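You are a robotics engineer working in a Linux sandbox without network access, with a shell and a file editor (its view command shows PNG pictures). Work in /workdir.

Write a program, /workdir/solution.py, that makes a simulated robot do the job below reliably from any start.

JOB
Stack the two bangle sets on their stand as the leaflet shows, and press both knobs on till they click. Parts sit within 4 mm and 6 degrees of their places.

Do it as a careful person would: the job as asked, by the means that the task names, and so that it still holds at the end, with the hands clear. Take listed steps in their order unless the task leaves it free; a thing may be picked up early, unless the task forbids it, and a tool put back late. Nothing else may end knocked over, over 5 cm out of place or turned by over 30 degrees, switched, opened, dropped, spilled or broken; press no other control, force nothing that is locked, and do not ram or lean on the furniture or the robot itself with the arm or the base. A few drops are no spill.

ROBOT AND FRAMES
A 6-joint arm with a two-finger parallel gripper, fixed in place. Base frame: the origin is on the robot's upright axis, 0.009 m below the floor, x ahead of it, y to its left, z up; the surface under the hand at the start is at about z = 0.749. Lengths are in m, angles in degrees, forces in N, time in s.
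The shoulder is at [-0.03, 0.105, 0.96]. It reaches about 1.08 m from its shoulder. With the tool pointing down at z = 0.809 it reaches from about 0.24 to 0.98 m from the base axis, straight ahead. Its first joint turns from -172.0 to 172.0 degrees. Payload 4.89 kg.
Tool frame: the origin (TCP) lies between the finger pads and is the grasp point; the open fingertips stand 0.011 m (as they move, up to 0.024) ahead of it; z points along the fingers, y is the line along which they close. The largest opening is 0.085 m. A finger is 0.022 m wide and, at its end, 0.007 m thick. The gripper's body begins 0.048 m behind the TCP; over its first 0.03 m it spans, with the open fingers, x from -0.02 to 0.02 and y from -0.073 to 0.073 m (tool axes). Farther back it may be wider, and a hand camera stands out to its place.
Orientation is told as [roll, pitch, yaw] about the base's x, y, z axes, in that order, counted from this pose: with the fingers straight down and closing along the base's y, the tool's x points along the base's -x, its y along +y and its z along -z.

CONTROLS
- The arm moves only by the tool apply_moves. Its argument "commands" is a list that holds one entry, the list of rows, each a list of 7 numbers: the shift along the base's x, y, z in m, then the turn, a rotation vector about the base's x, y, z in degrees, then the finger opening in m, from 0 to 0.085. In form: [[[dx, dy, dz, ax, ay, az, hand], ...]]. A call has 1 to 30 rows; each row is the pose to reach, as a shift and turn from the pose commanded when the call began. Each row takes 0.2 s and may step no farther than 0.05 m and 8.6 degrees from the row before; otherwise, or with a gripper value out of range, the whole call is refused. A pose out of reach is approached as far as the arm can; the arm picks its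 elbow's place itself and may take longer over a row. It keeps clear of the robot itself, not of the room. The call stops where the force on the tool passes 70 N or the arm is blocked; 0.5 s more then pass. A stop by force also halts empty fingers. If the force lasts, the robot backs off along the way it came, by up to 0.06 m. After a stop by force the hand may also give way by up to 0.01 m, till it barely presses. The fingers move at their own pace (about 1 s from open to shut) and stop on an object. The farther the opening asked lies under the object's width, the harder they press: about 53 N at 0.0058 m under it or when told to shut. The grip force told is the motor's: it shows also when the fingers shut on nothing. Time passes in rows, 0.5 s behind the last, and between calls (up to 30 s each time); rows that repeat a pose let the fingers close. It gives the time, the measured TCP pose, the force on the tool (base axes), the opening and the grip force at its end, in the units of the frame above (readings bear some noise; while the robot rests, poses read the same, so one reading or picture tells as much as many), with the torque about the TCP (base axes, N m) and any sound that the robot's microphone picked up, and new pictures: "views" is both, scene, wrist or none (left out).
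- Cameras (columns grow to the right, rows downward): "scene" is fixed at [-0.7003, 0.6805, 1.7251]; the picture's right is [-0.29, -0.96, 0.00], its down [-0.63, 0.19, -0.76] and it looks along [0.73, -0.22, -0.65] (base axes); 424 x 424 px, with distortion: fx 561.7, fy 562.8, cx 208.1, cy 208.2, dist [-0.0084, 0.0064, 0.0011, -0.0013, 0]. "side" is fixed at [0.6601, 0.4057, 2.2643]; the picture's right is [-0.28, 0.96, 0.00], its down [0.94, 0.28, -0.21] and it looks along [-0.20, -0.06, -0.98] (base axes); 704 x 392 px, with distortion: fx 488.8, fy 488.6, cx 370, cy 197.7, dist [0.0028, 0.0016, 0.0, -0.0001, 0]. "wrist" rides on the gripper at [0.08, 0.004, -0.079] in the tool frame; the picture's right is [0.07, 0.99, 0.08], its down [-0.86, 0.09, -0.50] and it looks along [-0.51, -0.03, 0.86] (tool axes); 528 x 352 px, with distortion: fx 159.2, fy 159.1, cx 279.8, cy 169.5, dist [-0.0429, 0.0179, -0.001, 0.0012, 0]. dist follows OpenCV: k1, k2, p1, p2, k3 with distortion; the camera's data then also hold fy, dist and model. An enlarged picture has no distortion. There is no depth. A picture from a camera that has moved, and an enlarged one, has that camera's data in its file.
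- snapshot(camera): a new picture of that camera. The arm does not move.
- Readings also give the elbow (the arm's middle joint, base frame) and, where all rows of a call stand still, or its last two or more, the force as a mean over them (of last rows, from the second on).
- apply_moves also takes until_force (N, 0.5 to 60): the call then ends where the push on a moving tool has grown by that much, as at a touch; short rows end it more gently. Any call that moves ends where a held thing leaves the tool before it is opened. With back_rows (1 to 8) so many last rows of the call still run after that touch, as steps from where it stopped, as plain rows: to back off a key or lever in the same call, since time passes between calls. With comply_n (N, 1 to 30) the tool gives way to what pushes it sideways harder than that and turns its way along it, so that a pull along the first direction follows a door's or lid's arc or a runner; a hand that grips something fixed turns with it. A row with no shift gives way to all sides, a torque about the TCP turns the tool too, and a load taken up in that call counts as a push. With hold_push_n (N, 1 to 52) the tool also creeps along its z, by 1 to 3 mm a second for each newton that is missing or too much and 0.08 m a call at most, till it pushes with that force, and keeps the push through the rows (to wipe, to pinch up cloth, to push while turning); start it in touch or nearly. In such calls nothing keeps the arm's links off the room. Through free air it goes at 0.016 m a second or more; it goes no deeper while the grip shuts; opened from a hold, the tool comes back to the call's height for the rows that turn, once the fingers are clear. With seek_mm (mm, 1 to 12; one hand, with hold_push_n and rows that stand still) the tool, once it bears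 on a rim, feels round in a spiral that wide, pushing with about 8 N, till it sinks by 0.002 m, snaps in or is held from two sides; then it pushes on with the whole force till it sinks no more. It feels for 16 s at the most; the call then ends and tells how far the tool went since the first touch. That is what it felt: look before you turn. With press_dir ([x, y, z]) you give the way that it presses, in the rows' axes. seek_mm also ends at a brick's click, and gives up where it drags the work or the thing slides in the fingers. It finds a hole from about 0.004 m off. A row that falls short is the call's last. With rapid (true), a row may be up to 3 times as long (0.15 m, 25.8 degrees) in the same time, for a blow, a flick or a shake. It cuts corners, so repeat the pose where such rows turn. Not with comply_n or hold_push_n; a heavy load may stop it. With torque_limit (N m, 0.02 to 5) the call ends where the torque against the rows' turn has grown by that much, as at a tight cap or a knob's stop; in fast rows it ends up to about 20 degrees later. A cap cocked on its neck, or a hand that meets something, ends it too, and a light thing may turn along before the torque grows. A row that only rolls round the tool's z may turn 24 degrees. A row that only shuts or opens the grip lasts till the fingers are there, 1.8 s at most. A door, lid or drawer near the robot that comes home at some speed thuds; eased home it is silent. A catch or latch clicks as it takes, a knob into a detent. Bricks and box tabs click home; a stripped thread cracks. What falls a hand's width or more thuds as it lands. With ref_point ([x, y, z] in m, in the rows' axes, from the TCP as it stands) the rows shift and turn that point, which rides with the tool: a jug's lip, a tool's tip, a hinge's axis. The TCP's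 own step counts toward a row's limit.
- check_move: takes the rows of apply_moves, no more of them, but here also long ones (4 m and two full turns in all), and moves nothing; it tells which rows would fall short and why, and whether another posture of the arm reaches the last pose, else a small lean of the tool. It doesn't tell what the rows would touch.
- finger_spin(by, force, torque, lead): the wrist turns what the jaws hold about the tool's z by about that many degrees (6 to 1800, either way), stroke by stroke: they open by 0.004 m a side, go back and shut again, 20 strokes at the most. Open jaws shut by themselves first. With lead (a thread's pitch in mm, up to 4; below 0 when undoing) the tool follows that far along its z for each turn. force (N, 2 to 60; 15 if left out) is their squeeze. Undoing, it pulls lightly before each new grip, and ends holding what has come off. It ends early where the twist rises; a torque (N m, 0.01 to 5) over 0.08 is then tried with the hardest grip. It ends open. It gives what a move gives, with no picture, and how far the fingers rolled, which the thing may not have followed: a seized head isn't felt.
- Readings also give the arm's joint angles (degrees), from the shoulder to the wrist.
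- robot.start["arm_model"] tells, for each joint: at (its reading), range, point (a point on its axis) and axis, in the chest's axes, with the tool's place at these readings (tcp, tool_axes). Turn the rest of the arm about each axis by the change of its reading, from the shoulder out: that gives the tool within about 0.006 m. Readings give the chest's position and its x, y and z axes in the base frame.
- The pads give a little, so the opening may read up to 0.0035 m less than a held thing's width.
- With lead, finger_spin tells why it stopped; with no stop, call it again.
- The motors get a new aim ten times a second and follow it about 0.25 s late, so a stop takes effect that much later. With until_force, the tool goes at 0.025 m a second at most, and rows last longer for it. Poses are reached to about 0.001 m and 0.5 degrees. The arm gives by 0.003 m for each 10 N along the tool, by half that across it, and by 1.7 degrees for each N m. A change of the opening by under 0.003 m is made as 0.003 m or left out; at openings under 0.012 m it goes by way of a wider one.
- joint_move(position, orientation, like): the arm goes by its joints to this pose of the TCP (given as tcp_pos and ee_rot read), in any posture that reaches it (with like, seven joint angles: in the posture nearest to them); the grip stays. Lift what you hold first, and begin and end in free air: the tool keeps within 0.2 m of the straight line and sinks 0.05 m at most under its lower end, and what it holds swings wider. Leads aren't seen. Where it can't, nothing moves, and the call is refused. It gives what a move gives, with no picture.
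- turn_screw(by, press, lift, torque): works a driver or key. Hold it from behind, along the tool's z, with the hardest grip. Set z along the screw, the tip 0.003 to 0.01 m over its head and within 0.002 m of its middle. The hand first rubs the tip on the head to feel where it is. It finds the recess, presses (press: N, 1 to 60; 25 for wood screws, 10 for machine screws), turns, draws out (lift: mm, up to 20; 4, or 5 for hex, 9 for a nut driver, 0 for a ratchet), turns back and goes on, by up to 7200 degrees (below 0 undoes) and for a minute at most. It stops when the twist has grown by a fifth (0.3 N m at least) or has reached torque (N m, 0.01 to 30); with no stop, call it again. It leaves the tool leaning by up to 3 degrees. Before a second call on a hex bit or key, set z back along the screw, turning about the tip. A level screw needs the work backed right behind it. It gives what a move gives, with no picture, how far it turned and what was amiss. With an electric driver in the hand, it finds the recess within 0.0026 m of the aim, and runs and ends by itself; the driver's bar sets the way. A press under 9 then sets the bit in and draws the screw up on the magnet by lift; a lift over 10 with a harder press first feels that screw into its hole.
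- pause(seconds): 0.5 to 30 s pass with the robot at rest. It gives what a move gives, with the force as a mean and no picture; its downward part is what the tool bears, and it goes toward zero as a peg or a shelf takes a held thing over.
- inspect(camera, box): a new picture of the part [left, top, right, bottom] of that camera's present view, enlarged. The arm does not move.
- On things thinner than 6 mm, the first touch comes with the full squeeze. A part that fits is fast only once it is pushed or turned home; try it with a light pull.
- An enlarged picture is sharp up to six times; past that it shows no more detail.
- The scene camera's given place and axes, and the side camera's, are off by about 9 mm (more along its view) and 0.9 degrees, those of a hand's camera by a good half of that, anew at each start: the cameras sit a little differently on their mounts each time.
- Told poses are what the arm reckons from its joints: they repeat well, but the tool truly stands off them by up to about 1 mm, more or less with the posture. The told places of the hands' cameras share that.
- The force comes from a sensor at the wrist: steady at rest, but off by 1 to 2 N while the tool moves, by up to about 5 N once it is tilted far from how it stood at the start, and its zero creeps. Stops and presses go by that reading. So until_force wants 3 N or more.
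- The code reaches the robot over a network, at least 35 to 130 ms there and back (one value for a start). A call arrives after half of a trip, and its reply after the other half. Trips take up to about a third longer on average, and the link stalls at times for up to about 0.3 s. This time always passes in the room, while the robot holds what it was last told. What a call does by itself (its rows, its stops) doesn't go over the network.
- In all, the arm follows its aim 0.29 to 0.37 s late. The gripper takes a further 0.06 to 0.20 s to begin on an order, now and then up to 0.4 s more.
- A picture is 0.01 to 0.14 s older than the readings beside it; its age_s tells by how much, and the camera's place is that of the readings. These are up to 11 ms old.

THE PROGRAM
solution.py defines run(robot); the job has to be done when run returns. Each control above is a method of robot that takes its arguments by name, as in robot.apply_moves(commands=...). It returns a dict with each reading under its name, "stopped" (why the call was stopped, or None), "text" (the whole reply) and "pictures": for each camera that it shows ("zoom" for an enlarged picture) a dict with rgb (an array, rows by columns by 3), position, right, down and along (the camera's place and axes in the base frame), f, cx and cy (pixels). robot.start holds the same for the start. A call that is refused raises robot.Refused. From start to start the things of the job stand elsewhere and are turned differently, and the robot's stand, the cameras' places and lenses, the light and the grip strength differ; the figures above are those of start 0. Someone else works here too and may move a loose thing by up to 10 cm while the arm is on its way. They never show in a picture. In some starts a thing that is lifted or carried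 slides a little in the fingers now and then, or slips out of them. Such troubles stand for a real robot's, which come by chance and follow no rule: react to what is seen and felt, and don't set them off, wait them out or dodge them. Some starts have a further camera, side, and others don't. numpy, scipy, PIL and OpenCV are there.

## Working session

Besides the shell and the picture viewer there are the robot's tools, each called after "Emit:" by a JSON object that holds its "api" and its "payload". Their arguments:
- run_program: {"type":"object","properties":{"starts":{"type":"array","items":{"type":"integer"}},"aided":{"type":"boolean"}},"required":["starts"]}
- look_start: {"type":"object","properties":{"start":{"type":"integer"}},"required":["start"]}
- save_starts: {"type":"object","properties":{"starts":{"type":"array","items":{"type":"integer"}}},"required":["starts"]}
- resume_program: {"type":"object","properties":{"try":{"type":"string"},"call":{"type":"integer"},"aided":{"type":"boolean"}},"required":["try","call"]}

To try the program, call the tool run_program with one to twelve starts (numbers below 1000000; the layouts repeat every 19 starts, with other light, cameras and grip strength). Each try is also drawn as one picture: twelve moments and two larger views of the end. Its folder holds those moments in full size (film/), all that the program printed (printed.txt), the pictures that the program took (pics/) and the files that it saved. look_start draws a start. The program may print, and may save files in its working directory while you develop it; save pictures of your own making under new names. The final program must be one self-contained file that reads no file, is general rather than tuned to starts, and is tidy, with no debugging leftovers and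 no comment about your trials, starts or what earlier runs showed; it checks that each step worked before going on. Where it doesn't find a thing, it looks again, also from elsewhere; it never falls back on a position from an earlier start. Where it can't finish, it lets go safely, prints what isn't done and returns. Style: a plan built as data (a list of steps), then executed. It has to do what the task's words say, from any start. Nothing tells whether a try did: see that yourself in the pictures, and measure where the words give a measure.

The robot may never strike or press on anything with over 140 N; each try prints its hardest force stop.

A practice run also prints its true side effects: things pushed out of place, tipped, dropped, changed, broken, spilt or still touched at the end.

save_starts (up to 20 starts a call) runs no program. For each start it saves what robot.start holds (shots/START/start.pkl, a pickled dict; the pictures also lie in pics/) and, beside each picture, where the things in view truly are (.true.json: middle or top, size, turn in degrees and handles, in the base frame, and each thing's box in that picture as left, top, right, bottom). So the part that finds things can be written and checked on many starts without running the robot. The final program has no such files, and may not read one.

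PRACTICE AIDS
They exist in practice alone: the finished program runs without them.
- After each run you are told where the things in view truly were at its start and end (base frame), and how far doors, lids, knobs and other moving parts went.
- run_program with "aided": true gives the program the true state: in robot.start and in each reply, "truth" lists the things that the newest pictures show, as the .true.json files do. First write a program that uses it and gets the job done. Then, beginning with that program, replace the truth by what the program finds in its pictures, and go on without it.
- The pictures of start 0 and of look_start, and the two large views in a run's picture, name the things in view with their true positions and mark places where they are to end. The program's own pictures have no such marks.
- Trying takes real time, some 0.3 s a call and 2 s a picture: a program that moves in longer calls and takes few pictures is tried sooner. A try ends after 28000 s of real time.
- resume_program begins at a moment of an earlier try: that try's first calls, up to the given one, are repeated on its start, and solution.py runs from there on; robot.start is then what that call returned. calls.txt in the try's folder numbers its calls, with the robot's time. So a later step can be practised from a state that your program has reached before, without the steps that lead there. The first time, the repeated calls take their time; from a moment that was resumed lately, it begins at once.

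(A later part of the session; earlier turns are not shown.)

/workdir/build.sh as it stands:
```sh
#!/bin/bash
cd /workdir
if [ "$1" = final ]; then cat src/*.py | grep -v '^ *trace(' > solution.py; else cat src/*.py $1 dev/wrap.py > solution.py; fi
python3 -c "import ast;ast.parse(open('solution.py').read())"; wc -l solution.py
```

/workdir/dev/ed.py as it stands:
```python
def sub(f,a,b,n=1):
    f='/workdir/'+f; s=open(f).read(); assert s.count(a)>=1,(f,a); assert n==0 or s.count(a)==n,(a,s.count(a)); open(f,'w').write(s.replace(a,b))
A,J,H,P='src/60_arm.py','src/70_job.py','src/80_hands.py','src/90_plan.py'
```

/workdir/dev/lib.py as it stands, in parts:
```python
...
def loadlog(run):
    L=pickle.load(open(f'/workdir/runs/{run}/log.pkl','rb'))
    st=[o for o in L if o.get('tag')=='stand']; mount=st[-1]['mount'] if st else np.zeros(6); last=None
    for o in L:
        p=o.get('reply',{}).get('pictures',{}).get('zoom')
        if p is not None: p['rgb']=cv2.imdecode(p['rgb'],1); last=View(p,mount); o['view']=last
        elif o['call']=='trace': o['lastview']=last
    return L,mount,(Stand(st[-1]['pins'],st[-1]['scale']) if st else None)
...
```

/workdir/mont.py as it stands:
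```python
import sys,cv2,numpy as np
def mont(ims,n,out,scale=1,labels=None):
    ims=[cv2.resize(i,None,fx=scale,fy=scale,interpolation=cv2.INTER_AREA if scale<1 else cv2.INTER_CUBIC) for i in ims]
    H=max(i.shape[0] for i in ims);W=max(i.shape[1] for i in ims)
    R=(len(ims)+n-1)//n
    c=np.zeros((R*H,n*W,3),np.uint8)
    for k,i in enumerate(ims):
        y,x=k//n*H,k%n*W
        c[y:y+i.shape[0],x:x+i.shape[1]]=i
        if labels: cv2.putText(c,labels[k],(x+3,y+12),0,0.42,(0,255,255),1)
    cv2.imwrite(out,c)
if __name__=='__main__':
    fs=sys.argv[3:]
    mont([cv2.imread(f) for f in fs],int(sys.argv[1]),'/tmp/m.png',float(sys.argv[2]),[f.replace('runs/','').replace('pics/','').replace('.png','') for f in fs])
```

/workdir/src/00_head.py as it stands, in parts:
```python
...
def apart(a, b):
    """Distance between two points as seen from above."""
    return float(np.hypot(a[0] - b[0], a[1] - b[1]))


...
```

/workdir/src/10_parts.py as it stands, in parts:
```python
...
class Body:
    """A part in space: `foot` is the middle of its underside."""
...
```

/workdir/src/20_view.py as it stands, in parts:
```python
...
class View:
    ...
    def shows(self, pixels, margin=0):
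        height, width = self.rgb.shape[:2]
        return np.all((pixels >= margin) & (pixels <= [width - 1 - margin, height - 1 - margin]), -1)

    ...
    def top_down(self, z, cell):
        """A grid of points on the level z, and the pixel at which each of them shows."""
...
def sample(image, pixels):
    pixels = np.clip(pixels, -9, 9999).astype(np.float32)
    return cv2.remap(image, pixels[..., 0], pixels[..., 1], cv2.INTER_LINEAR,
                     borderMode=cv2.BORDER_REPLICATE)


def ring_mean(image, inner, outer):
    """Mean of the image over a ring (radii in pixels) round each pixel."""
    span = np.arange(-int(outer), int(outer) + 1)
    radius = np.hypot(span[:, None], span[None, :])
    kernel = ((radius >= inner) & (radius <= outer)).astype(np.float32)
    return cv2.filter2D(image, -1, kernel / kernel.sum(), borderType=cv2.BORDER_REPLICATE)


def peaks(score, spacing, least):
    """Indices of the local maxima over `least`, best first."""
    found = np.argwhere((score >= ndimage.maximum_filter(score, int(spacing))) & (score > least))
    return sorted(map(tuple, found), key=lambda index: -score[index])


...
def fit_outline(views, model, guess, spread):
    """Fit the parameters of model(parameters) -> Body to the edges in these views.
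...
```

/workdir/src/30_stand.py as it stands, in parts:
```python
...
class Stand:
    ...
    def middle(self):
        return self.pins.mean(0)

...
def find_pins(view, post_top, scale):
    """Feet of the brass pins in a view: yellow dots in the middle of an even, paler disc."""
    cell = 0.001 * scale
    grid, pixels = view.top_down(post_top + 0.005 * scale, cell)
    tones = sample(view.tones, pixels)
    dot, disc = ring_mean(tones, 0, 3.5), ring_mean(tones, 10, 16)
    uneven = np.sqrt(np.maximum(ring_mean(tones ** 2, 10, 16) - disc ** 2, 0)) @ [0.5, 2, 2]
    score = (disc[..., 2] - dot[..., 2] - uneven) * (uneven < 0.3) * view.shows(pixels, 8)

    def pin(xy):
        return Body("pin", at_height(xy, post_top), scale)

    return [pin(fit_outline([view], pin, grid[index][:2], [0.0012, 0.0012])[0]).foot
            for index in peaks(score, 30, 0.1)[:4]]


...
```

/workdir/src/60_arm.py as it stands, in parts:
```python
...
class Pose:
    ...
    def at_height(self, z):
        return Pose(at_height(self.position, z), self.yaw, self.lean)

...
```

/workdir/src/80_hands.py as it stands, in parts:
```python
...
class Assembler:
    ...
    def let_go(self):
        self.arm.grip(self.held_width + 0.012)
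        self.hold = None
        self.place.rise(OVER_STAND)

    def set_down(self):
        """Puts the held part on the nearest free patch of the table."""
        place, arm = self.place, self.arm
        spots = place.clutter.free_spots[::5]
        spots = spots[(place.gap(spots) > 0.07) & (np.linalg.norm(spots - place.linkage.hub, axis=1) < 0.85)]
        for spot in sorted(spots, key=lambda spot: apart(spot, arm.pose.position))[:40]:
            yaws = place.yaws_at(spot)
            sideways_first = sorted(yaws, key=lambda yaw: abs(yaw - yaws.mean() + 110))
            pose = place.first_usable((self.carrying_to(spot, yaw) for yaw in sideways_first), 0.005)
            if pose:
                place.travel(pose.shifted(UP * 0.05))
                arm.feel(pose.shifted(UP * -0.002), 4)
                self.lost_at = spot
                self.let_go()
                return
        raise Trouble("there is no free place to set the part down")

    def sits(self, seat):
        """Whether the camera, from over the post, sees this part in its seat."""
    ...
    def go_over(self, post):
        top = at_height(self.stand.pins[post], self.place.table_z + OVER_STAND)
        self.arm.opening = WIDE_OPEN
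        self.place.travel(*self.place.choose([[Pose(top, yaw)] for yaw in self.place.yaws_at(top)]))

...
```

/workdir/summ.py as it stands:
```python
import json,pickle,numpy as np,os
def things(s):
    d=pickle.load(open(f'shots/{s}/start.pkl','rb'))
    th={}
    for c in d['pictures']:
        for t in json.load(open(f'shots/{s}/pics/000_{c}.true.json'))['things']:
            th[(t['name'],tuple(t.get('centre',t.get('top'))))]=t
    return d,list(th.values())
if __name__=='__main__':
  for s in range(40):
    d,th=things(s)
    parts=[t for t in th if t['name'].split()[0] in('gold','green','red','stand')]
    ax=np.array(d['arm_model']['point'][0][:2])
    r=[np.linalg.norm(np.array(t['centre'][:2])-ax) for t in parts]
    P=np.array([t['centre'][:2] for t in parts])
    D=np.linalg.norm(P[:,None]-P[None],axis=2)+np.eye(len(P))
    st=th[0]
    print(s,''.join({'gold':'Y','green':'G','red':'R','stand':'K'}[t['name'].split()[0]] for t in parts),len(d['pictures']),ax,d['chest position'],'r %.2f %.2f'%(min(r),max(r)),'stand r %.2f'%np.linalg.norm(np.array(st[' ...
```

View /tmp/m.png

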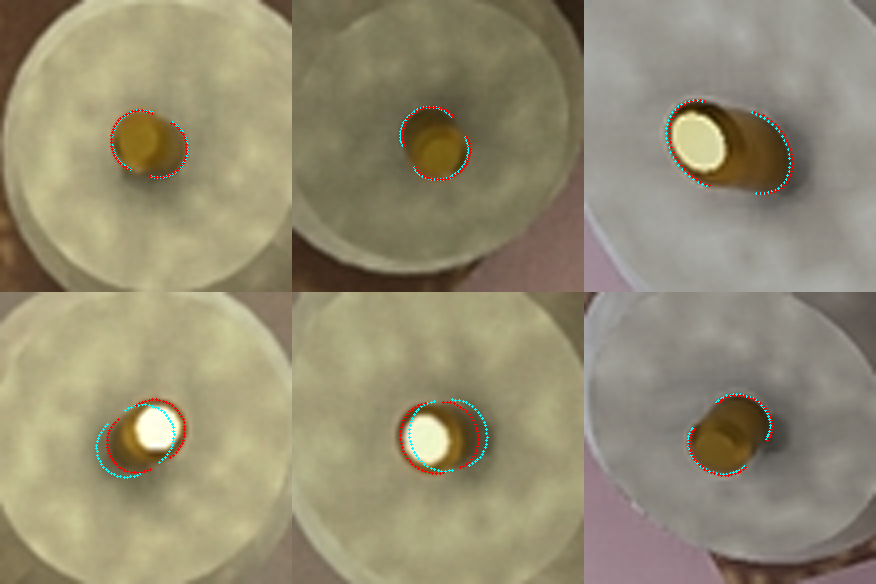

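```bash
cd /workdir/dev && cat > t36.py <<'E'
from lib import *
import os
from multiprocessing import Pool
def pins2(view, post_top, scale, spread, gl):
    cell = 0.001 * scale
    grid, pixels = view.top_down(post_top + 0.005 * scale, cell)
    tones = sample(view.tones, pixels)
    dot, disc = ring_mean(tones, 0, 3.5), ring_mean(tones, 10, 16)
    uneven = np.sqrt(np.maximum(ring_mean(tones ** 2, 10, 16) - disc ** 2, 0)) @ [0.5, 2, 2]
    score = (disc[..., 2] - dot[..., 2] - uneven) * (uneven < 0.3) * view.shows(pixels, 8)
    if gl:
        glare = ring_mean(np.float32(tones[..., 0] > disc[..., 0] + 0.12), 0, 3.5)
        score = ((disc[..., 2] - dot[..., 2])/(1-gl*np.minimum(glare,0.7)) - uneven) * (uneven < 0.3) * view.shows(pixels, 8)
    def pin(xy): return Body("pin", at_height(xy, post_top), scale)
    return [pin(fit_outline([view], pin, grid[index][:2], [spread]*2)[0]).foot for index in peaks(score, 30, 0.1)[:4]]
OPT=[(.0012,0),(.002,0),(.003,0),(.0012,1),(.002,1),(.0012,1.2),(.002,1.2)]
def job(d):
    run=os.path.basename(d); L,m,st=loadlog(run)
    if st is None: return []
    A=[o['view'] for o in L if 'view' in o][13:21]+[o['lastview'] for o in L if o.get('tag')=='pin'][:4]
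    out=[]
    for v in A:
        R=[pins2(v,st.middle[2],st.scale,*o) for o in OPT]
        for q in st.pins:
            e=[min([apart(p,q) for p in P]+[1]) for P in R]
            if min(e)<0.005: out.append(e+[len(P) for P in R])
    return out
E=np.array(sum(Pool(4).map(job,[d for r in sys.argv[1:] for d in sorted(glob.glob(f'/workdir/runs/{r}*'))]),[]))
n=len(OPT)
for j,o in enumerate(OPT): print(o,len(E),[(E[:,j]>t).sum() for t in (.0005,.0008,.0012,.005)],np.median(E[:,j]).round(5),E[:,n+j].mean())
E
python3 t36.py 021 022 023
```

```text
(0.0012, 0) 454 [np.int64(16), np.int64(6), np.int64(2), np.int64(0)] 0.00014 1.8502202643171806
(0.002, 0) 454 [np.int64(11), np.int64(2), np.int64(1), np.int64(0)] 0.00014 1.8502202643171806
(0.003, 0) 454 [np.int64(11), np.int64(2), np.int64(1), np.int64(0)] 0.00014 1.8502202643171806
(0.0012, 1) 454 [np.int64(11), np.int64(2), np.int64(1), np.int64(0)] 0.00014 1.8502202643171806
(0.002, 1) 454 [np.int64(11), np.int64(2), np.int64(1), np.int64(0)] 0.00014 1.8502202643171806
(0.0012, 1.2) 454 [np.int64(11), np.int64(2), np.int64(1), np.int64(0)] 0.00014 1.854625550660793
(0.002, 1.2) 454 [np.int64(11), np.int64(2), np.int64(1), np.int64(0)] 0.00014 1.854625550660793
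```

```bash
cd /workdir && sed -i 's/\[0.0012, 0.0012\]/[0.0025, 0.0025]/' src/30_stand.py && ./build.sh
```

```text
1622 solution.py
```

Emit:
{"api": "run_program", "payload": {"starts": [64,65,66,67,68,69,70,71,72,73,74,75]}}

```text
start 64: the program ran to its end; ended at 487 s after 310 calls; force stops 0; side effects: none; picture: runs/024_start64/film.png
truly, at the start (base frame, m): bangle stand middle [0.245, 0.403, 0.802], turned -110.0 degrees; gold bangle middle [0.285, 0.653, 0.755], turned 41.0 degrees; gold bangle middle [0.529, 0.293, 0.755], turned -35.0 degrees; green bangle middle [0.493, 0.377, 0.753], turned 19.0 degrees; green bangle middle [0.071, 0.435, 0.753], turned 174.0 degrees; red bangle middle [-0.063, 0.496, 0.753], turned -111.0 degrees; red bangle middle [0.388, 0.482, 0.753], turned -135.0 degrees; green bangle middle [0.402, 0.156, 0.753], turned -132.0 degrees; green bangle middle [0.311, 0.548, 0.753], turned -5.0 degrees; gold bangle middle [0.173, 0.622, 0.755], turned 18.0 degrees; gold bangle middle [0.065, 0.714, 0.755], turned 93.0 degrees; stand knob middle [-0.073, 0.685, 0.764], turned -61.0 degrees; stand knob middle [0.661, 0.258, 0.764], turned -109.0 degrees
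truly, at the end (base frame, m): bangle stand middle [0.245, 0.403, 0.802], turned -110.0 degrees; gold bangle middle [0.225, 0.351, 0.779], turned 52.0 degrees; gold bangle middle [0.225, 0.35, 0.835], turned -38.0 degrees; green bangle middle [0.226, 0.35, 0.82], turned 17.0 degrees; green bangle middle [0.264, 0.454, 0.794], turned 173.0 degrees; red bangle middle [0.265, 0.455, 0.807], turned -110.0 degrees; red bangle middle [0.226, 0.35, 0.807], turned -134.0 degrees; green bangle middle [0.265, 0.456, 0.82], turned -135.0 degrees; green bangle middle [0.225, 0.35, 0.794], turned 28.0 degrees; gold bangle middle [0.264, 0.455, 0.779], turned 13.0 degrees; gold bangle middle [0.264, 0.455, 0.835], turned 94.0 degrees; stand knob middle [0.226, 0.35, 0.866], turned -56.0 degrees; stand knob middle [0.264, 0.455, 0.866], turned -111.0 degrees
put a gold bangle on post 1 as layer 1: the part was no longer in its place
Done: gold, green, red, green, gold and both knobs.

start 65: the program ran to its end; ended at 461 s after 299 calls; force stops 0; side effects: none; picture: runs/024_start65/film.png
truly, at the start (base frame, m): bangle stand middle [0.555, 0.347, 0.796], turned -55.0 degrees; gold bangle middle [0.449, 0.504, 0.75], turned -166.0 degrees; gold bangle middle [0.492, 0.214, 0.75], turned -84.0 degrees; green bangle middle [0.335, 0.425, 0.748], turned -42.0 degrees; green bangle middle [0.41, 0.27, 0.748], turned 50.0 degrees; red bangle middle [0.662, 0.152, 0.748], turned 31.0 degrees; red bangle middle [0.908, 0.155, 0.748], turned -131.0 degrees; green bangle middle [0.649, -0.014, 0.748], turned -33.0 degrees; green bangle middle [0.613, 0.477, 0.748], turned 23.0 degrees; gold bangle middle [0.56, 0.544, 0.75], turned 151.0 degrees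; gold bangle middle [0.709, 0.331, 0.75], turned 7.0 degrees; stand knob middle [0.404, 0.626, 0.759], turned -145.0 degrees; stand knob middle [0.421, 0.117, 0.759], turned -30.0 degrees; blue bangle middle [0.759, 0.222, 0.748], turned 77.0 degrees
truly, at the end (base frame, m): bangle stand middle [0.555, 0.347, 0.796], turned -55.0 degrees; gold bangle middle [0.585, 0.304, 0.827], turned -169.0 degrees; gold bangle middle [0.585, 0.304, 0.774], turned -88.0 degrees; green bangle middle [0.586, 0.304, 0.813], turned -46.0 degrees; green bangle middle [0.524, 0.392, 0.788], turned 38.0 degrees; red bangle middle [0.586, 0.303, 0.8], turned 26.0 degrees; red bangle middle [0.524, 0.392, 0.8], turned -138.0 degrees; green bangle middle [0.524, 0.392, 0.813], turned -30.0 degrees; green bangle middle [0.586, 0.303, 0.788], turned 20.0 degrees; gold bangle middle [0.524, 0.392, 0.827], turned 152.0 degrees; gold bangle middle [0.524, 0.392, 0.774], turned 2.0 degrees; stand knob middle [0.524, 0.392, 0.858], turned -148.0 degrees; stand knob middle [0.586, 0.303, 0.858], turned -30.0 degrees; leaflet middle [0.792, 0.595, 0.869], turned -52.0 degrees; purple bangle middle [0.57, 0.635, 0.748], turned 130.0 degrees
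Done: gold, green, red, green, gold and both knobs.

start 66: the program ran to its end; ended at 480 s after 307 calls; force stops 0; side effects: none; picture: runs/024_start66/film.png
truly, at the start (base frame, m): bangle stand middle [0.287, 0.577, 0.798], turned -36.0 degrees; gold bangle middle [0.481, 0.608, 0.75], turned -151.0 degrees; gold bangle middle [0.294, 0.727, 0.75], turned -55.0 degrees; green bangle middle [0.035, 0.803, 0.749], turned -131.0 degrees; green bangle middle [0.577, 0.382, 0.749], turned -58.0 degrees; red bangle middle [0.727, 0.363, 0.749], turned 48.0 degrees; red bangle middle [0.309, 0.426, 0.749], turned -98.0 degrees; green bangle middle [0.54, 0.473, 0.749], turned -116.0 degrees; green bangle middle [0.181, 0.428, 0.749], turned -65.0 degrees; gold bangle middle [0.012, 0.611, 0.75], turned 87.0 degrees; gold bangle middle [0.132, 0.966, 0.75], turned -38.0 degrees; stand knob middle [-0.08, 0.687, 0.76], turned -42.0 degrees; stand knob middle [0.38, 0.66, 0.76], turned 164.0 degrees; spray bottle middle [0.468, 0.243, 0.877], turned -43.0 degrees; face wash tube middle [0.598, 0.144, 0.836], turned -115.0 degrees; blue bangle middle [0.558, 0.56, 0.749], turned -170.0 degrees
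truly, at the end (base frame, m): bangle stand middle [0.287, 0.577, 0.798], turned -36.0 degrees; gold bangle middle [0.241, 0.61, 0.775], turned -156.0 degrees; gold bangle middle [0.332, 0.546, 0.775], turned -61.0 degrees; green bangle middle [0.332, 0.545, 0.815], turned -134.0 degrees; green bangle middle [0.242, 0.61, 0.815], turned -60.0 degrees; red bangle middle [0.242, 0.61, 0.802], turned 51.0 degrees; red bangle middle [0.332, 0.545, 0.802], turned -101.0 degrees; green bangle middle [0.241, 0.61, 0.789], turned -118.0 degrees; green bangle middle [0.332, 0.545, 0.789], turned -61.0 degrees; gold bangle middle [0.332, 0.544, 0.83], turned 85.0 degrees; gold bangle middle [0.241, 0.61, 0.83], turned -34.0 degrees; stand knob middle [0.242, 0.61, 0.862], turned -31.0 degrees; stand knob middle [0.332, 0.544, 0.862], turned 161.0 degrees; purple bangle middle [0.191, 0.853, 0.749], turned 140.0 degrees; leaflet middle [0.521, 0.808, 0.868], turned -35.0 degrees
put a green bangle on post 2 as layer 2: the part is not in its seat
Done: gold, green, red, green, gold and both knobs.

start 67: the program ran to its end; ended at 475 s after 298 calls; force stops 0; side effects: none; picture: runs/024_start67/film.png
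truly, at the start (base frame, m): bangle stand middle [0.596, 0.484, 0.788], turned -150.0 degrees; gold bangle middle [0.662, 0.143, 0.745], turned -24.0 degrees; gold bangle middle [0.257, 0.627, 0.745], turned -20.0 degrees; green bangle middle [0.293, 0.339, 0.743], turned -2.0 degrees; green bangle middle [0.819, 0.099, 0.743], turned 107.0 degrees; red bangle middle [0.363, 0.397, 0.743], turned 119.0 degrees; red bangle middle [0.378, 0.622, 0.743], turned 83.0 degrees; green bangle middle [0.621, 0.321, 0.743], turned 173.0 degrees; green bangle middle [0.511, 0.548, 0.743], turned -2.0 degrees; gold bangle middle [0.58, 0.247, 0.745], turned 90.0 degrees; gold bangle middle [0.917, 0.255, 0.745], turned -13.0 degrees; stand knob middle [0.196, 0.391, 0.754], turned 154.0 degrees; stand knob middle [0.616, 0.071, 0.754], turned 36.0 degrees; toothpaste tube middle [0.458, 0.1, 0.82], turned -161.0 degrees; purple bangle middle [0.524, 0.722, 0.743], turned -175.0 degrees
truly, at the end (base frame, m): bangle stand middle [0.596, 0.484, 0.788], turned -150.0 degrees; gold bangle middle [0.639, 0.511, 0.767], turned -16.0 degrees; gold bangle middle [0.551, 0.458, 0.818], turned -19.0 degrees; green bangle middle [0.552, 0.458, 0.804], turned -7.0 degrees; green bangle middle [0.64, 0.509, 0.804], turned 111.0 degrees; red bangle middle [0.552, 0.458, 0.792], turned 124.0 degrees; red bangle middle [0.64, 0.509, 0.792], turned 82.0 degrees; green bangle middle [0.64, 0.509, 0.78], turned 176.0 degrees; green bangle middle [0.552, 0.458, 0.78], turned 0.0 degrees; gold bangle middle [0.551, 0.457, 0.767], turned 89.0 degrees; gold bangle middle [0.639, 0.51, 0.818], turned -10.0 degrees; stand knob middle [0.552, 0.458, 0.846], turned 151.0 degrees; stand knob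 middle [0.64, 0.51, 0.846], turned 34.0 degrees; leaflet middle [0.799, 0.656, 0.872], turned -52.0 degrees; purple bangle middle [0.524, 0.722, 0.743], turned -175.0 degrees; blue bangle middle [0.8, 0.325, 0.743], turned 159.0 degrees
Done: gold, green, red, green, gold and both knobs.

start 68: the program ran to its end; ended at 481 s after 302 calls; force stops 0; side effects: none; picture: runs/024_start68/film.png
truly, at the start (base frame, m): bangle stand middle [0.386, 0.463, 0.8], turned -140.0 degrees; gold bangle middle [0.402, 0.714, 0.753], turned 38.0 degrees; gold bangle middle [0.648, 0.262, 0.753], turned 14.0 degrees; green bangle middle [0.835, 0.285, 0.751], turned -168.0 degrees; green bangle middle [0.388, 0.312, 0.751], turned 37.0 degrees; red bangle middle [0.357, 0.633, 0.751], turned -139.0 degrees; red bangle middle [0.132, 0.515, 0.751], turned 20.0 degrees; green bangle middle [0.064, 0.693, 0.751], turned 24.0 degrees; green bangle middle [0.611, 0.622, 0.751], turned -84.0 degrees; gold bangle middle [0.24, 0.762, 0.753], turned 31.0 degrees; gold bangle middle [0.56, 0.419, 0.753], turned 134.0 degrees; stand knob middle [0.207, 0.536, 0.762], turned 129.0 degrees; stand knob middle [0.603, 0.33, 0.762], turned 118.0 degrees
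truly, at the end (base frame, m): bangle stand middle [0.386, 0.463, 0.8], turned -140.0 degrees; gold bangle middle [0.342, 0.427, 0.777], turned 36.0 degrees; gold bangle middle [0.429, 0.499, 0.832], turned 13.0 degrees; green bangle middle [0.344, 0.427, 0.817], turned -168.0 degrees; green bangle middle [0.429, 0.498, 0.791], turned 41.0 degrees; red bangle middle [0.429, 0.498, 0.804], turned -142.0 degrees; red bangle middle [0.344, 0.428, 0.804], turned 24.0 degrees; green bangle middle [0.429, 0.498, 0.817], turned 27.0 degrees; green bangle middle [0.343, 0.427, 0.791], turned -81.0 degrees; gold bangle middle [0.344, 0.427, 0.832], turned 35.0 degrees; gold bangle middle [0.429, 0.498, 0.777], turned 135.0 degrees; stand knob middle [0.429, 0.498, 0.863], turned 129.0 degrees; stand knob middle [0.344, 0.427, 0.863], turned 124.0 degrees
Done: gold, green, red, green, gold and both knobs.

start 69: the program ran to its end; ended at 475 s after 308 calls; force stops 0; side effects: none; picture: runs/024_start69/film.png
truly, at the start (base frame, m): bangle stand middle [0.379, 0.304, 0.797], turned -141.0 degrees; gold bangle middle [0.623, 0.311, 0.753], turned -123.0 degrees; gold bangle middle [0.471, 0.655, 0.753], turned 28.0 degrees; green bangle middle [0.726, -0.058, 0.751], turned -43.0 degrees; green bangle middle [0.491, 0.21, 0.751], turned 106.0 degrees; red bangle middle [0.522, 0.089, 0.751], turned -168.0 degrees; red bangle middle [0.18, 0.471, 0.751], turned 63.0 degrees; green bangle middle [0.672, 0.111, 0.751], turned 73.0 degrees; green bangle middle [0.422, 0.507, 0.751], turned -18.0 degrees; gold bangle middle [0.588, -0.074, 0.753], turned -58.0 degrees; gold bangle middle [0.657, -0.002, 0.753], turned -172.0 degrees;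 stand knob middle [0.257, 0.58, 0.762], turned -151.0 degrees; stand knob middle [0.786, 0.122, 0.762], turned -45.0 degrees; blue bangle middle [0.673, 0.181, 0.751], turned 147.0 degrees; leaflet middle [0.831, 0.434, 0.872], turned -67.0 degrees; face wash tube middle [0.439, -0.016, 0.839], turned 178.0 degrees
truly, at the end (base frame, m): bangle stand middle [0.379, 0.304, 0.797], turned -141.0 degrees; gold bangle middle [0.339, 0.273, 0.775], turned -127.0 degrees; gold bangle middle [0.419, 0.335, 0.826], turned 26.0 degrees; green bangle middle [0.418, 0.336, 0.812], turned -40.0 degrees; green bangle middle [0.339, 0.272, 0.789], turned 111.0 degrees; red bangle middle [0.339, 0.272, 0.8], turned -169.0 degrees; red bangle middle [0.419, 0.336, 0.8], turned 61.0 degrees; green bangle middle [0.338, 0.272, 0.812], turned 69.0 degrees; green bangle middle [0.419, 0.336, 0.789], turned -23.0 degrees; gold bangle middle [0.339, 0.272, 0.826], turned -61.0 degrees; gold bangle middle [0.418, 0.336, 0.775], turned -170.0 degrees; stand knob middle [0.339, 0.272, 0.855], turned -158.0 degrees; stand knob middle [0.419, 0.336, 0.855], turned -48.0 degrees
put a gold bangle on post 2 as layer 1: the part was no longer in its place
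Done: gold, green, red, green, gold and both knobs.

start 70: the program ran to its end; ended at 467 s after 298 calls; force stops 0; side effects: none; picture: runs/024_start70/film.png
truly, at the start (base frame, m): bangle stand middle [0.737, 0.297, 0.788], turned -71.0 degrees; gold bangle middle [0.71, 0.062, 0.743], turned -44.0 degrees; gold bangle middle [0.948, 0.296, 0.743], turned -38.0 degrees; green bangle middle [0.766, 0.466, 0.742], turned 149.0 degrees; green bangle middle [0.944, 0.022, 0.742], turned -114.0 degrees; red bangle middle [0.542, 0.507, 0.742], turned 0.0 degrees; red bangle middle [0.849, 0.138, 0.742], turned 116.0 degrees; green bangle middle [1.073, 0.069, 0.742], turned 144.0 degrees; green bangle middle [0.835, 0.371, 0.742], turned -96.0 degrees; gold bangle middle [0.358, 0.483, 0.743], turned 6.0 degrees; gold bangle middle [0.669, 0.519, 0.743], turned 133.0 degrees; stand knob middle [0.686, 0.656, 0.752], turned 114.0 degrees; stand knob middle [0.641, 0.158, 0.752], turned 136.0 degrees
truly, at the end (base frame, m): bangle stand middle [0.737, 0.297, 0.788], turned -71.0 degrees; gold bangle middle [0.754, 0.247, 0.819], turned -49.0 degrees; gold bangle middle [0.753, 0.247, 0.766], turned -38.0 degrees; green bangle middle [0.719, 0.348, 0.78], turned 152.0 degrees; green bangle middle [0.754, 0.247, 0.805], turned -118.0 degrees; red bangle middle [0.72, 0.348, 0.793], turned 2.0 degrees; red bangle middle [0.754, 0.246, 0.793], turned 85.0 degrees; green bangle middle [0.72, 0.348, 0.805], turned 146.0 degrees; green bangle middle [0.754, 0.247, 0.78], turned -84.0 degrees; gold bangle middle [0.719, 0.347, 0.819], turned 8.0 degrees; gold bangle middle [0.72, 0.347, 0.766], turned 131.0 degrees; stand knob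 middle [0.72, 0.347, 0.849], turned 133.0 degrees; stand knob middle [0.753, 0.247, 0.849], turned 133.0 degrees; purple bangle middle [0.786, 0.595, 0.742], turned 143.0 degrees
Done: gold, green, red, green, gold and both knobs.

start 71: the program ran to its end; ended at 493 s after 291 calls; force stops 0; side effects: none; picture: runs/024_start71/film.png
truly, at the start (base frame, m): bangle stand middle [0.416, 0.402, 0.807], turned -51.0 degrees; gold bangle middle [0.315, 0.562, 0.757], turned -103.0 degrees; gold bangle middle [0.449, 0.106, 0.757], turned -4.0 degrees; green bangle middle [0.309, 0.822, 0.755], turned 139.0 degrees; green bangle middle [0.557, 0.081, 0.755], turned 23.0 degrees; red bangle middle [0.52, 0.442, 0.755], turned -73.0 degrees; red bangle middle [0.659, 0.083, 0.755], turned 65.0 degrees; green bangle middle [0.123, 0.736, 0.755], turned 112.0 degrees; green bangle middle [0.523, 0.575, 0.755], turned -105.0 degrees; gold bangle middle [0.092, 0.532, 0.757], turned 73.0 degrees; gold bangle middle [0.278, 0.331, 0.757], turned -86.0 degrees; stand knob middle [0.163, 0.612, 0.767], turned -94.0 degrees; stand knob middle [0.524, 0.237, 0.767], turned 32.0 degrees; purple bangle middle [0.396, 0.7, 0.755], turned 158.0 degrees
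truly, at the end (base frame, m): bangle stand middle [0.416, 0.402, 0.807], turned -51.0 degrees; gold bangle middle [0.453, 0.354, 0.782], turned -100.0 degrees; gold bangle middle [0.379, 0.448, 0.841], turned 1.0 degrees; green bangle middle [0.379, 0.447, 0.825], turned 135.0 degrees; green bangle middle [0.454, 0.356, 0.798], turned 27.0 degrees; red bangle middle [0.379, 0.448, 0.812], turned -64.0 degrees; red bangle middle [0.453, 0.356, 0.812], turned 67.0 degrees; green bangle middle [0.453, 0.355, 0.825], turned 115.0 degrees; green bangle middle [0.378, 0.448, 0.798], turned -105.0 degrees; gold bangle middle [0.453, 0.357, 0.841], turned 68.0 degrees; gold bangle middle [0.379, 0.446, 0.782], turned -82.0 degrees; stand knob middle [0.453, 0.356, 0.874], turned -95.0 degrees; stand knob middle [0.379, 0.447, 0.874], turned 30.0 degrees
Done: gold, green, red, green, gold and both knobs.

start 72: the program ran to its end; ended at 464 s after 289 calls; force stops 0; side effects: none; picture: runs/024_start72/film.png
truly, at the start (base frame, m): bangle stand middle [0.541, 0.277, 0.795], turned -76.0 degrees; gold bangle middle [0.306, 0.232, 0.75], turned -38.0 degrees; gold bangle middle [0.697, 0.245, 0.75], turned 75.0 degrees; green bangle middle [0.257, 0.598, 0.748], turned -90.0 degrees; green bangle middle [0.709, -0.05, 0.748], turned 178.0 degrees; red bangle middle [0.641, 0.013, 0.748], turned -166.0 degrees; red bangle middle [0.858, -0.032, 0.748], turned -124.0 degrees; green bangle middle [0.504, 0.48, 0.748], turned -109.0 degrees; green bangle middle [0.391, 0.146, 0.748], turned 68.0 degrees; gold bangle middle [0.398, 0.426, 0.75], turned 27.0 degrees; gold bangle middle [0.412, 0.073, 0.75], turned -176.0 degrees; stand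 knob middle [0.184, 0.516, 0.759], turned -110.0 degrees; stand knob middle [0.634, 0.363, 0.759], turned -144.0 degrees; blue bangle middle [0.781, 0.089, 0.748], turned 134.0 degrees
truly, at the end (base frame, m): bangle stand middle [0.54, 0.28, 0.795], turned -76.0 degrees; gold bangle middle [0.553, 0.228, 0.825], turned -37.0 degrees; gold bangle middle [0.553, 0.229, 0.773], turned 74.0 degrees; green bangle middle [0.527, 0.331, 0.811], turned -88.0 degrees; green bangle middle [0.553, 0.228, 0.811], turned 174.0 degrees; red bangle middle [0.553, 0.229, 0.799], turned -165.0 degrees; red bangle middle [0.527, 0.331, 0.799], turned -120.0 degrees; green bangle middle [0.526, 0.33, 0.787], turned -113.0 degrees; green bangle middle [0.553, 0.229, 0.787], turned 66.0 degrees; gold bangle middle [0.527, 0.331, 0.773], turned 32.0 degrees; gold bangle middle [0.527, 0.331, 0.825], turned -174.0 degrees; stand knob middle [0.527, 0.331, 0.855], turned -110.0 degrees; stand knob middle [0.553, 0.228, 0.855], turned -143.0 degrees; leaflet middle [0.853, 0.441, 0.879], turned -67.0 degrees
Done: gold, green, red, green, gold and both knobs.

start 73: the program ran to its end; ended at 531 s after 314 calls; force stops 0; side effects: none; picture: runs/024_start73/film.png
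truly, at the start (base frame, m): bangle stand middle [0.38, 0.413, 0.798], turned -147.0 degrees; gold bangle middle [0.15, 0.75, 0.749], turned 178.0 degrees; gold bangle middle [0.202, 0.451, 0.749], turned -101.0 degrees; green bangle middle [0.911, 0.243, 0.748], turned 86.0 degrees; green bangle middle [0.466, 0.173, 0.748], turned -60.0 degrees; red bangle middle [0.63, 0.481, 0.748], turned -63.0 degrees; red bangle middle [0.55, 0.529, 0.748], turned -72.0 degrees; green bangle middle [0.354, 0.592, 0.748], turned -53.0 degrees; green bangle middle [0.751, 0.1, 0.748], turned 13.0 degrees; gold bangle middle [0.157, 0.616, 0.749], turned 113.0 degrees; gold bangle middle [0.563, 0.32, 0.749], turned -74.0 degrees; stand knob middle [0.413, 0.892, 0.759], turned -111.0 degrees; stand knob middle [0.812, 0.328, 0.759], turned -107.0 degrees
truly, at the end (base frame, m): bangle stand middle [0.38, 0.413, 0.798], turned -147.0 degrees; gold bangle middle [0.428, 0.444, 0.831], turned -178.0 degrees; gold bangle middle [0.331, 0.381, 0.774], turned -101.0 degrees; green bangle middle [0.428, 0.444, 0.816], turned 86.0 degrees; green bangle middle [0.429, 0.445, 0.789], turned -58.0 degrees; red bangle middle [0.428, 0.445, 0.803], turned -66.0 degrees; red bangle middle [0.331, 0.383, 0.803], turned -71.0 degrees; green bangle middle [0.332, 0.382, 0.789], turned -57.0 degrees; green bangle middle [0.332, 0.383, 0.816], turned 14.0 degrees; gold bangle middle [0.332, 0.382, 0.831], turned 108.0 degrees; gold bangle middle [0.427, 0.445, 0.774], turned -78.0 degrees; stand knob middle [0.428, 0.444, 0.863], turned -144.0 degrees; stand knob middle [0.332, 0.382, 0.863], turned -103.0 degrees
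put a gold bangle on post 1 as layer 5: the part was no longer in its place
Done: gold, green, red, green, gold and both knobs.

start 74: the program ran to its end; ended at 546 s after 331 calls; force stops 0; side effects: none; picture: runs/024_start74/film.png
truly, at the start (base frame, m): bangle stand middle [0.401, 0.401, 0.795], turned -137.0 degrees; gold bangle middle [0.374, 0.562, 0.75], turned 40.0 degrees; gold bangle middle [0.587, 0.474, 0.75], turned 131.0 degrees; green bangle middle [0.334, 0.786, 0.748], turned -13.0 degrees; green bangle middle [0.786, 0.033, 0.748], turned 170.0 degrees; red bangle middle [0.874, 0.155, 0.748], turned -52.0 degrees; red bangle middle [0.499, 0.624, 0.748], turned -132.0 degrees; green bangle middle [0.196, 0.785, 0.748], turned 110.0 degrees; green bangle middle [0.476, 0.073, 0.748], turned -12.0 degrees; gold bangle middle [0.192, 0.645, 0.75], turned 109.0 degrees; gold bangle middle [0.628, 0.233, 0.75], turned 112.0 degrees; stand knob middle [0.409, 0.904, 0.759], turned -48.0 degrees; stand knob middle [0.397, 0.19, 0.759], turned 150.0 degrees; purple bangle middle [0.487, 0.712, 0.748], turned -178.0 degrees; blue bangle middle [0.789, 0.396, 0.748], turned 153.0 degrees
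truly, at the end (base frame, m): bangle stand middle [0.401, 0.401, 0.795], turned -137.0 degrees; gold bangle middle [0.361, 0.365, 0.773], turned 36.0 degrees; gold bangle middle [0.439, 0.436, 0.773], turned 159.0 degrees; green bangle middle [0.44, 0.437, 0.786], turned -9.0 degrees; green bangle middle [0.44, 0.437, 0.811], turned 173.0 degrees; red bangle middle [0.44, 0.437, 0.799], turned -48.0 degrees; red bangle middle [0.363, 0.365, 0.799], turned -135.0 degrees; green bangle middle [0.363, 0.364, 0.811], turned 113.0 degrees; green bangle middle [0.362, 0.364, 0.786], turned -11.0 degrees; gold bangle middle [0.44, 0.437, 0.825], turned 108.0 degrees; gold bangle middle [0.363, 0.364, 0.825], turned 122.0 degrees; stand knob middle [0.44, 0.437, 0.855], turned -42.0 degrees; stand knob middle [0.363, 0.365, 0.855], turned 146.0 degrees
put a red bangle on post 1 as layer 3: the part was not gripped
put a gold bangle on post 1 as layer 5: stopped in row 4: the held thing left the tool; the commanded pose is now the measured one
Done: gold, green, red, green, gold and both knobs.

start 75: the program ran to its end; ended at 537 s after 325 calls; force stops 0; side effects: none; picture: runs/024_start75/film.png
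truly, at the start (base frame, m): bangle stand middle [0.373, 0.252, 0.793], turned 145.0 degrees; gold bangle middle [0.278, 0.531, 0.743], turned -85.0 degrees; gold bangle middle [0.46, 0.493, 0.743], turned 44.0 degrees; green bangle middle [0.656, 0.473, 0.742], turned 129.0 degrees; green bangle middle [0.866, 0.127, 0.742], turned -25.0 degrees; red bangle middle [0.414, 0.758, 0.742], turned -89.0 degrees; red bangle middle [0.61, 0.331, 0.742], turned 25.0 degrees; green bangle middle [0.251, 0.67, 0.742], turned -139.0 degrees; green bangle middle [0.714, 0.27, 0.742], turned 40.0 degrees; gold bangle middle [0.426, 0.08, 0.743], turned -73.0 degrees; gold bangle middle [0.613, 0.209, 0.743], turned -107.0 degrees; stand knob middle [0.415, 0.59, 0.753], turned 102.0 degrees; stand knob middle [0.799, -0.027, 0.753], turned 57.0 degrees; purple bangle middle [0.534, 0.555, 0.742], turned 104.0 degrees; toilet roll middle [0.585, 0.021, 0.784], turned 151.0 degrees
truly, at the end (base frame, m): bangle stand middle [0.373, 0.252, 0.793], turned 145.0 degrees; gold bangle middle [0.42, 0.218, 0.826], turned -92.0 degrees; gold bangle middle [0.326, 0.286, 0.826], turned 42.0 degrees; green bangle middle [0.421, 0.219, 0.784], turned 134.0 degrees; green bangle middle [0.42, 0.219, 0.811], turned -31.0 degrees; red bangle middle [0.421, 0.218, 0.797], turned -91.0 degrees; red bangle middle [0.326, 0.286, 0.797], turned 23.0 degrees; green bangle middle [0.326, 0.286, 0.811], turned -134.0 degrees; green bangle middle [0.326, 0.288, 0.784], turned 31.0 degrees; gold bangle middle [0.326, 0.286, 0.768], turned -77.0 degrees; gold bangle middle [0.42, 0.219, 0.768], turned -121.0 degrees; stand knob middle [0.326, 0.286, 0.859], turned 101.0 degrees; stand knob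 middle [0.42, 0.219, 0.859], turned 87.0 degrees; toilet roll middle [0.585, 0.021, 0.784], turned 151.0 degrees
put a green bangle on post 1 as layer 2: the part is not in its seat
set a knob on post 2: stopped in row 13: the held thing left the tool; the commanded pose is now the measured one
Done: gold, green, red, green, gold and both knobs.
```

```bash
cd /workdir && for s in 66 75; do grep -B5 -A3 "not in its seat" runs/024_start$s/trace.txt | cut -c1-160; echo; done; grep -v "icon\|choose\|sits" runs/024_start72/trace.txt | cut -c1-150; echo; grep -H "slid" runs/02[34]*/trace.txt | cut -c1-150;  grep -H "down short" runs/02[34]*/trace.txt | awk -F= '$2>0.0015'
```

```text
[122] choose cost=7.2024 lean=41.9
[124] pin d=[[-0.0001 -0.0004  0.    ]]
[124] hold hold=[ -0.0104   0.       0.0237 -41.9   ] dx=-0.0007 y=-0.0003 size=1.0051 matched=0.981
[129] down short=-0.0002
[132] sits tint=[ 0.0563 -0.0264]
[132] TROUBLE step=put a green bangle on post 2 as layer 2 why=the part is not in its seat
[134] choose cost=0.0126 lean=0.0
[136] sits tint=[-0.425 -0.249]
[136] choose cost=0.0154 lean=0

[101] choose cost=5.7344 lean=27.1
[103] pin d=[[0.0004 0.0002 0.    ]]
[103] hold hold=[ -0.0088   0.       0.0225 -27.1   ] dx=0.0002 y=-0.0005 size=0.9974 matched=0.9722
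[108] down short=-0.0003
[111] sits tint=[ 0.0684 -0.5452]
[111] TROUBLE step=put a green bangle on post 1 as layer 2 why=the part is not in its seat
[113] choose cost=0.0102 lean=0.0
[115] sits tint=[-0.4901 -0.2502]
[115] choose cost=0.0056 lean=0

[44] cal errors=[0.0001 0.0001 0.0001 0.0002 0.0001 0.0001 0.0002 0.0002 0.0002]
[44] stand pins=[[0.5534 0.2263 0.8378] [0.5269 0.3288 0.8378]] scale=0.9623 z=0.7415 mount=[ 0.0036  0.0028 -0.0075 -0.0082 -0.0051 -0.0057] parts=bl
[51] leaflet layers=['gold', 'green', 'red', 'green', 'gold']
[69] pin d=[[-0.0001  0.0001  0.    ]]
[69] hold hold=[ 0.0003  0.      0.0238 -0.2   ] dx=0.0002 y=0.0005 size=0.9975 matched=0.9896
[74] down short=-0.0002
[88] pin d=[[-0.0001 -0.0001  0.    ]]
[88] hold hold=[ 0.0001  0.      0.0236 -0.1   ] dx=0.0004 y=0.0002 size=0.9998 matched=0.9896
[93] down short=0.0
[107] pin d=[[ 0.0001 -0.0005  0.    ]]
[107] hold hold=[ 0.      0.      0.0237 -0.2   ] dx=0.0006 y=0.0003 size=1.0097 matched=0.98
[112] down short=-0.0003
[126] pin d=[[0.0002 0.0002 0.    ]]
[126] hold hold=[ 0.0002  0.      0.0234 -0.4   ] dx=-0.0002 y=0.0006 size=1.005 matched=0.9703
[131] down short=0.0001
[143] pin d=[[0.0001 0.0002 0.    ]]
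[143] hold hold=[0.0004 0.     0.0229 0.3   ] dx=0.0003 y=0.0005 size=1.0035 matched=0.9901
[147] down short=0.0002
[161] pin d=[[-0.0003 -0.0001  0.    ]]
[161] hold hold=[-0.0007  0.      0.023  -0.1   ] dx=0.0002 y=0.0008 size=1.0042 matched=0.9802
[166] down short=-0.0001
[180] pin d=[[-0.0003  0.0002  0.    ]]
[180] hold hold=[-0.0005  0.      0.0227  0.2   ] dx=0.0004 y=0.0006 size=1.0047 matched=0.9901
[185] down short=-0.0002
[199] pin d=[[ 0.0003 -0.0002  0.    ]]
[199] hold hold=[-0.0002  0.      0.0232 -0.4   ] dx=0.0003 y=0.0002 size=1.0019 matched=0.96
[202] down short=0.0005
[216] pin d=[[0.0001 0.0001 0.    ]]
[216] hold hold=[0.0003 0.     0.0227 0.    ] dx=0.0001 y=0.0008 size=1.0021 matched=0.9895
[221] down short=0.0001
[235] pin d=[[-0.0001 -0.      0.    ]]
[235] hold hold=[0.0003 0.     0.0233 0.    ] dx=0.0001 y=0.0004 size=1.0032 matched=0.9896
[240] down short=-0.0
[254] pin d=[[-0.0001 -0.0003  0.    ]]
[254] hold hold=[-0.      0.      0.0357  0.    ] dx=0.0009 y=0.0002 size=0.9939 matched=0.9538
[259] down short=0.0057
[260] !! t=418.1 stopped in row 5: it sank and bears again, or is held from two sides; the commanded pose is now the measured one heard=snap op=0.0231
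[274] pin d=[[-0.0005  0.0024  0.    ]]
[274] hold hold=[-0.0001  0.      0.0359  0.    ] dx=0.0001 y=0.0002 size=0.9951 matched=0.8875
[279] down short=0.0002
[286] press force=6 short=0.0011 clicks=False
[287] !! t=460.9 stopped in row 7: the force on the tool changed by as much as was asked; the commanded pose now lies on the row's line, as far along 
[287] press force=14 short=0.0001 clicks=True

runs/023_start54/trace.txt:[124] slid found=[-0.0002  0.0005  0.0155 -0.1885] matched=1.0
runs/023_start57/trace.txt:[86] slid found=[ -0.0052   0.0001   0.023  -11.9863] matched=0.9898
runs/023_start58/trace.txt:[190] slid found=[-0.0008  0.0003  0.0211 -0.4532] matched=0.9798
runs/023_start58/trace.txt:[208] slid found=[ 0.0006  0.      0.0208 -0.5109] matched=0.99
runs/024_start65/trace.txt:[86] slid found=[-0.0004  0.0001  0.0256  0.5235] matched=1.0
runs/024_start65/trace.txt:[161] slid found=[ -0.0057   0.0002   0.0238 -11.4677] matched=1.0
runs/024_start74/trace.txt:[157] slid found=[ 0.0005  0.0002  0.0186 -0.3811] matched=0.9901
runs/024_start74/trace.txt:[268] slid found=[0.001  0.0001 0.0233 0.5358] matched=1.0
runs/024_start68/trace.txt:[289] down short=0.0016
runs/024_start72/trace.txt:[259] down short=0.0057
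```

```bash
cd /workdir/dev && python3 - <<'E'
from ed import *
sub(H,'''        self.let_go()
        if not self.sits(''','''        self.let_go()
        if down.lean > 15:      # from there the post would hide the seat
            self.go_over(post)
        if not self.sits(''')
E
cd .. && cat dev/drops.py && ./build.sh dev/drops.py
```

```text
# ==== DEV: injected drops ====
_line_up = Assembler.line_up; _seen = set()
def _dropping(self, post, seat):
    key = (post, len(self.stand.stacks[post])); arm = self.arm
    rng = np.random.default_rng(int(abs(arm.robot.start['tcp_pos'][0]) * 1e4) * 100 + key[0] * 10 + key[1] + SEED)
    if key in _seen or (seat.kind != 'knob' and rng.random() > 0.45): return _line_up(self, post, seat)
    _seen.add(key)
    P = sorted(self.place.parts, key=lambda p: apart(p.foot, self.stand.middle))
    if rng.random() < 0.3: q = P[0].foot + heading(rng.uniform(0, 360)) * rng.uniform(0.01, 0.05)
    else: q = self.stand.pins[post] + heading(self.place.linkage.azimuth(self.stand.middle) + rng.uniform(-100, 100)) * rng.uniform(0.01, 0.075)
    pose = self.carrying_to(at_height(q, self.stand.pin_top(post)[2] + 0.012), arm.pose.yaw)
    self.place.travel(self.place.linkage.eased(pose)); arm.set_out_from = pose.position
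    arm.grip(self.held_width + 0.01); arm.grip(0); trace('DROP', kind=seat.kind, q=q)
    raise Trouble('drop')
Assembler.line_up = _dropping
print = lambda *a: None if not a[0].startswith(('Done', 'Not')) else __import__('builtins').print(a[0][:90])
SEED = 0
1643 solution.py
```

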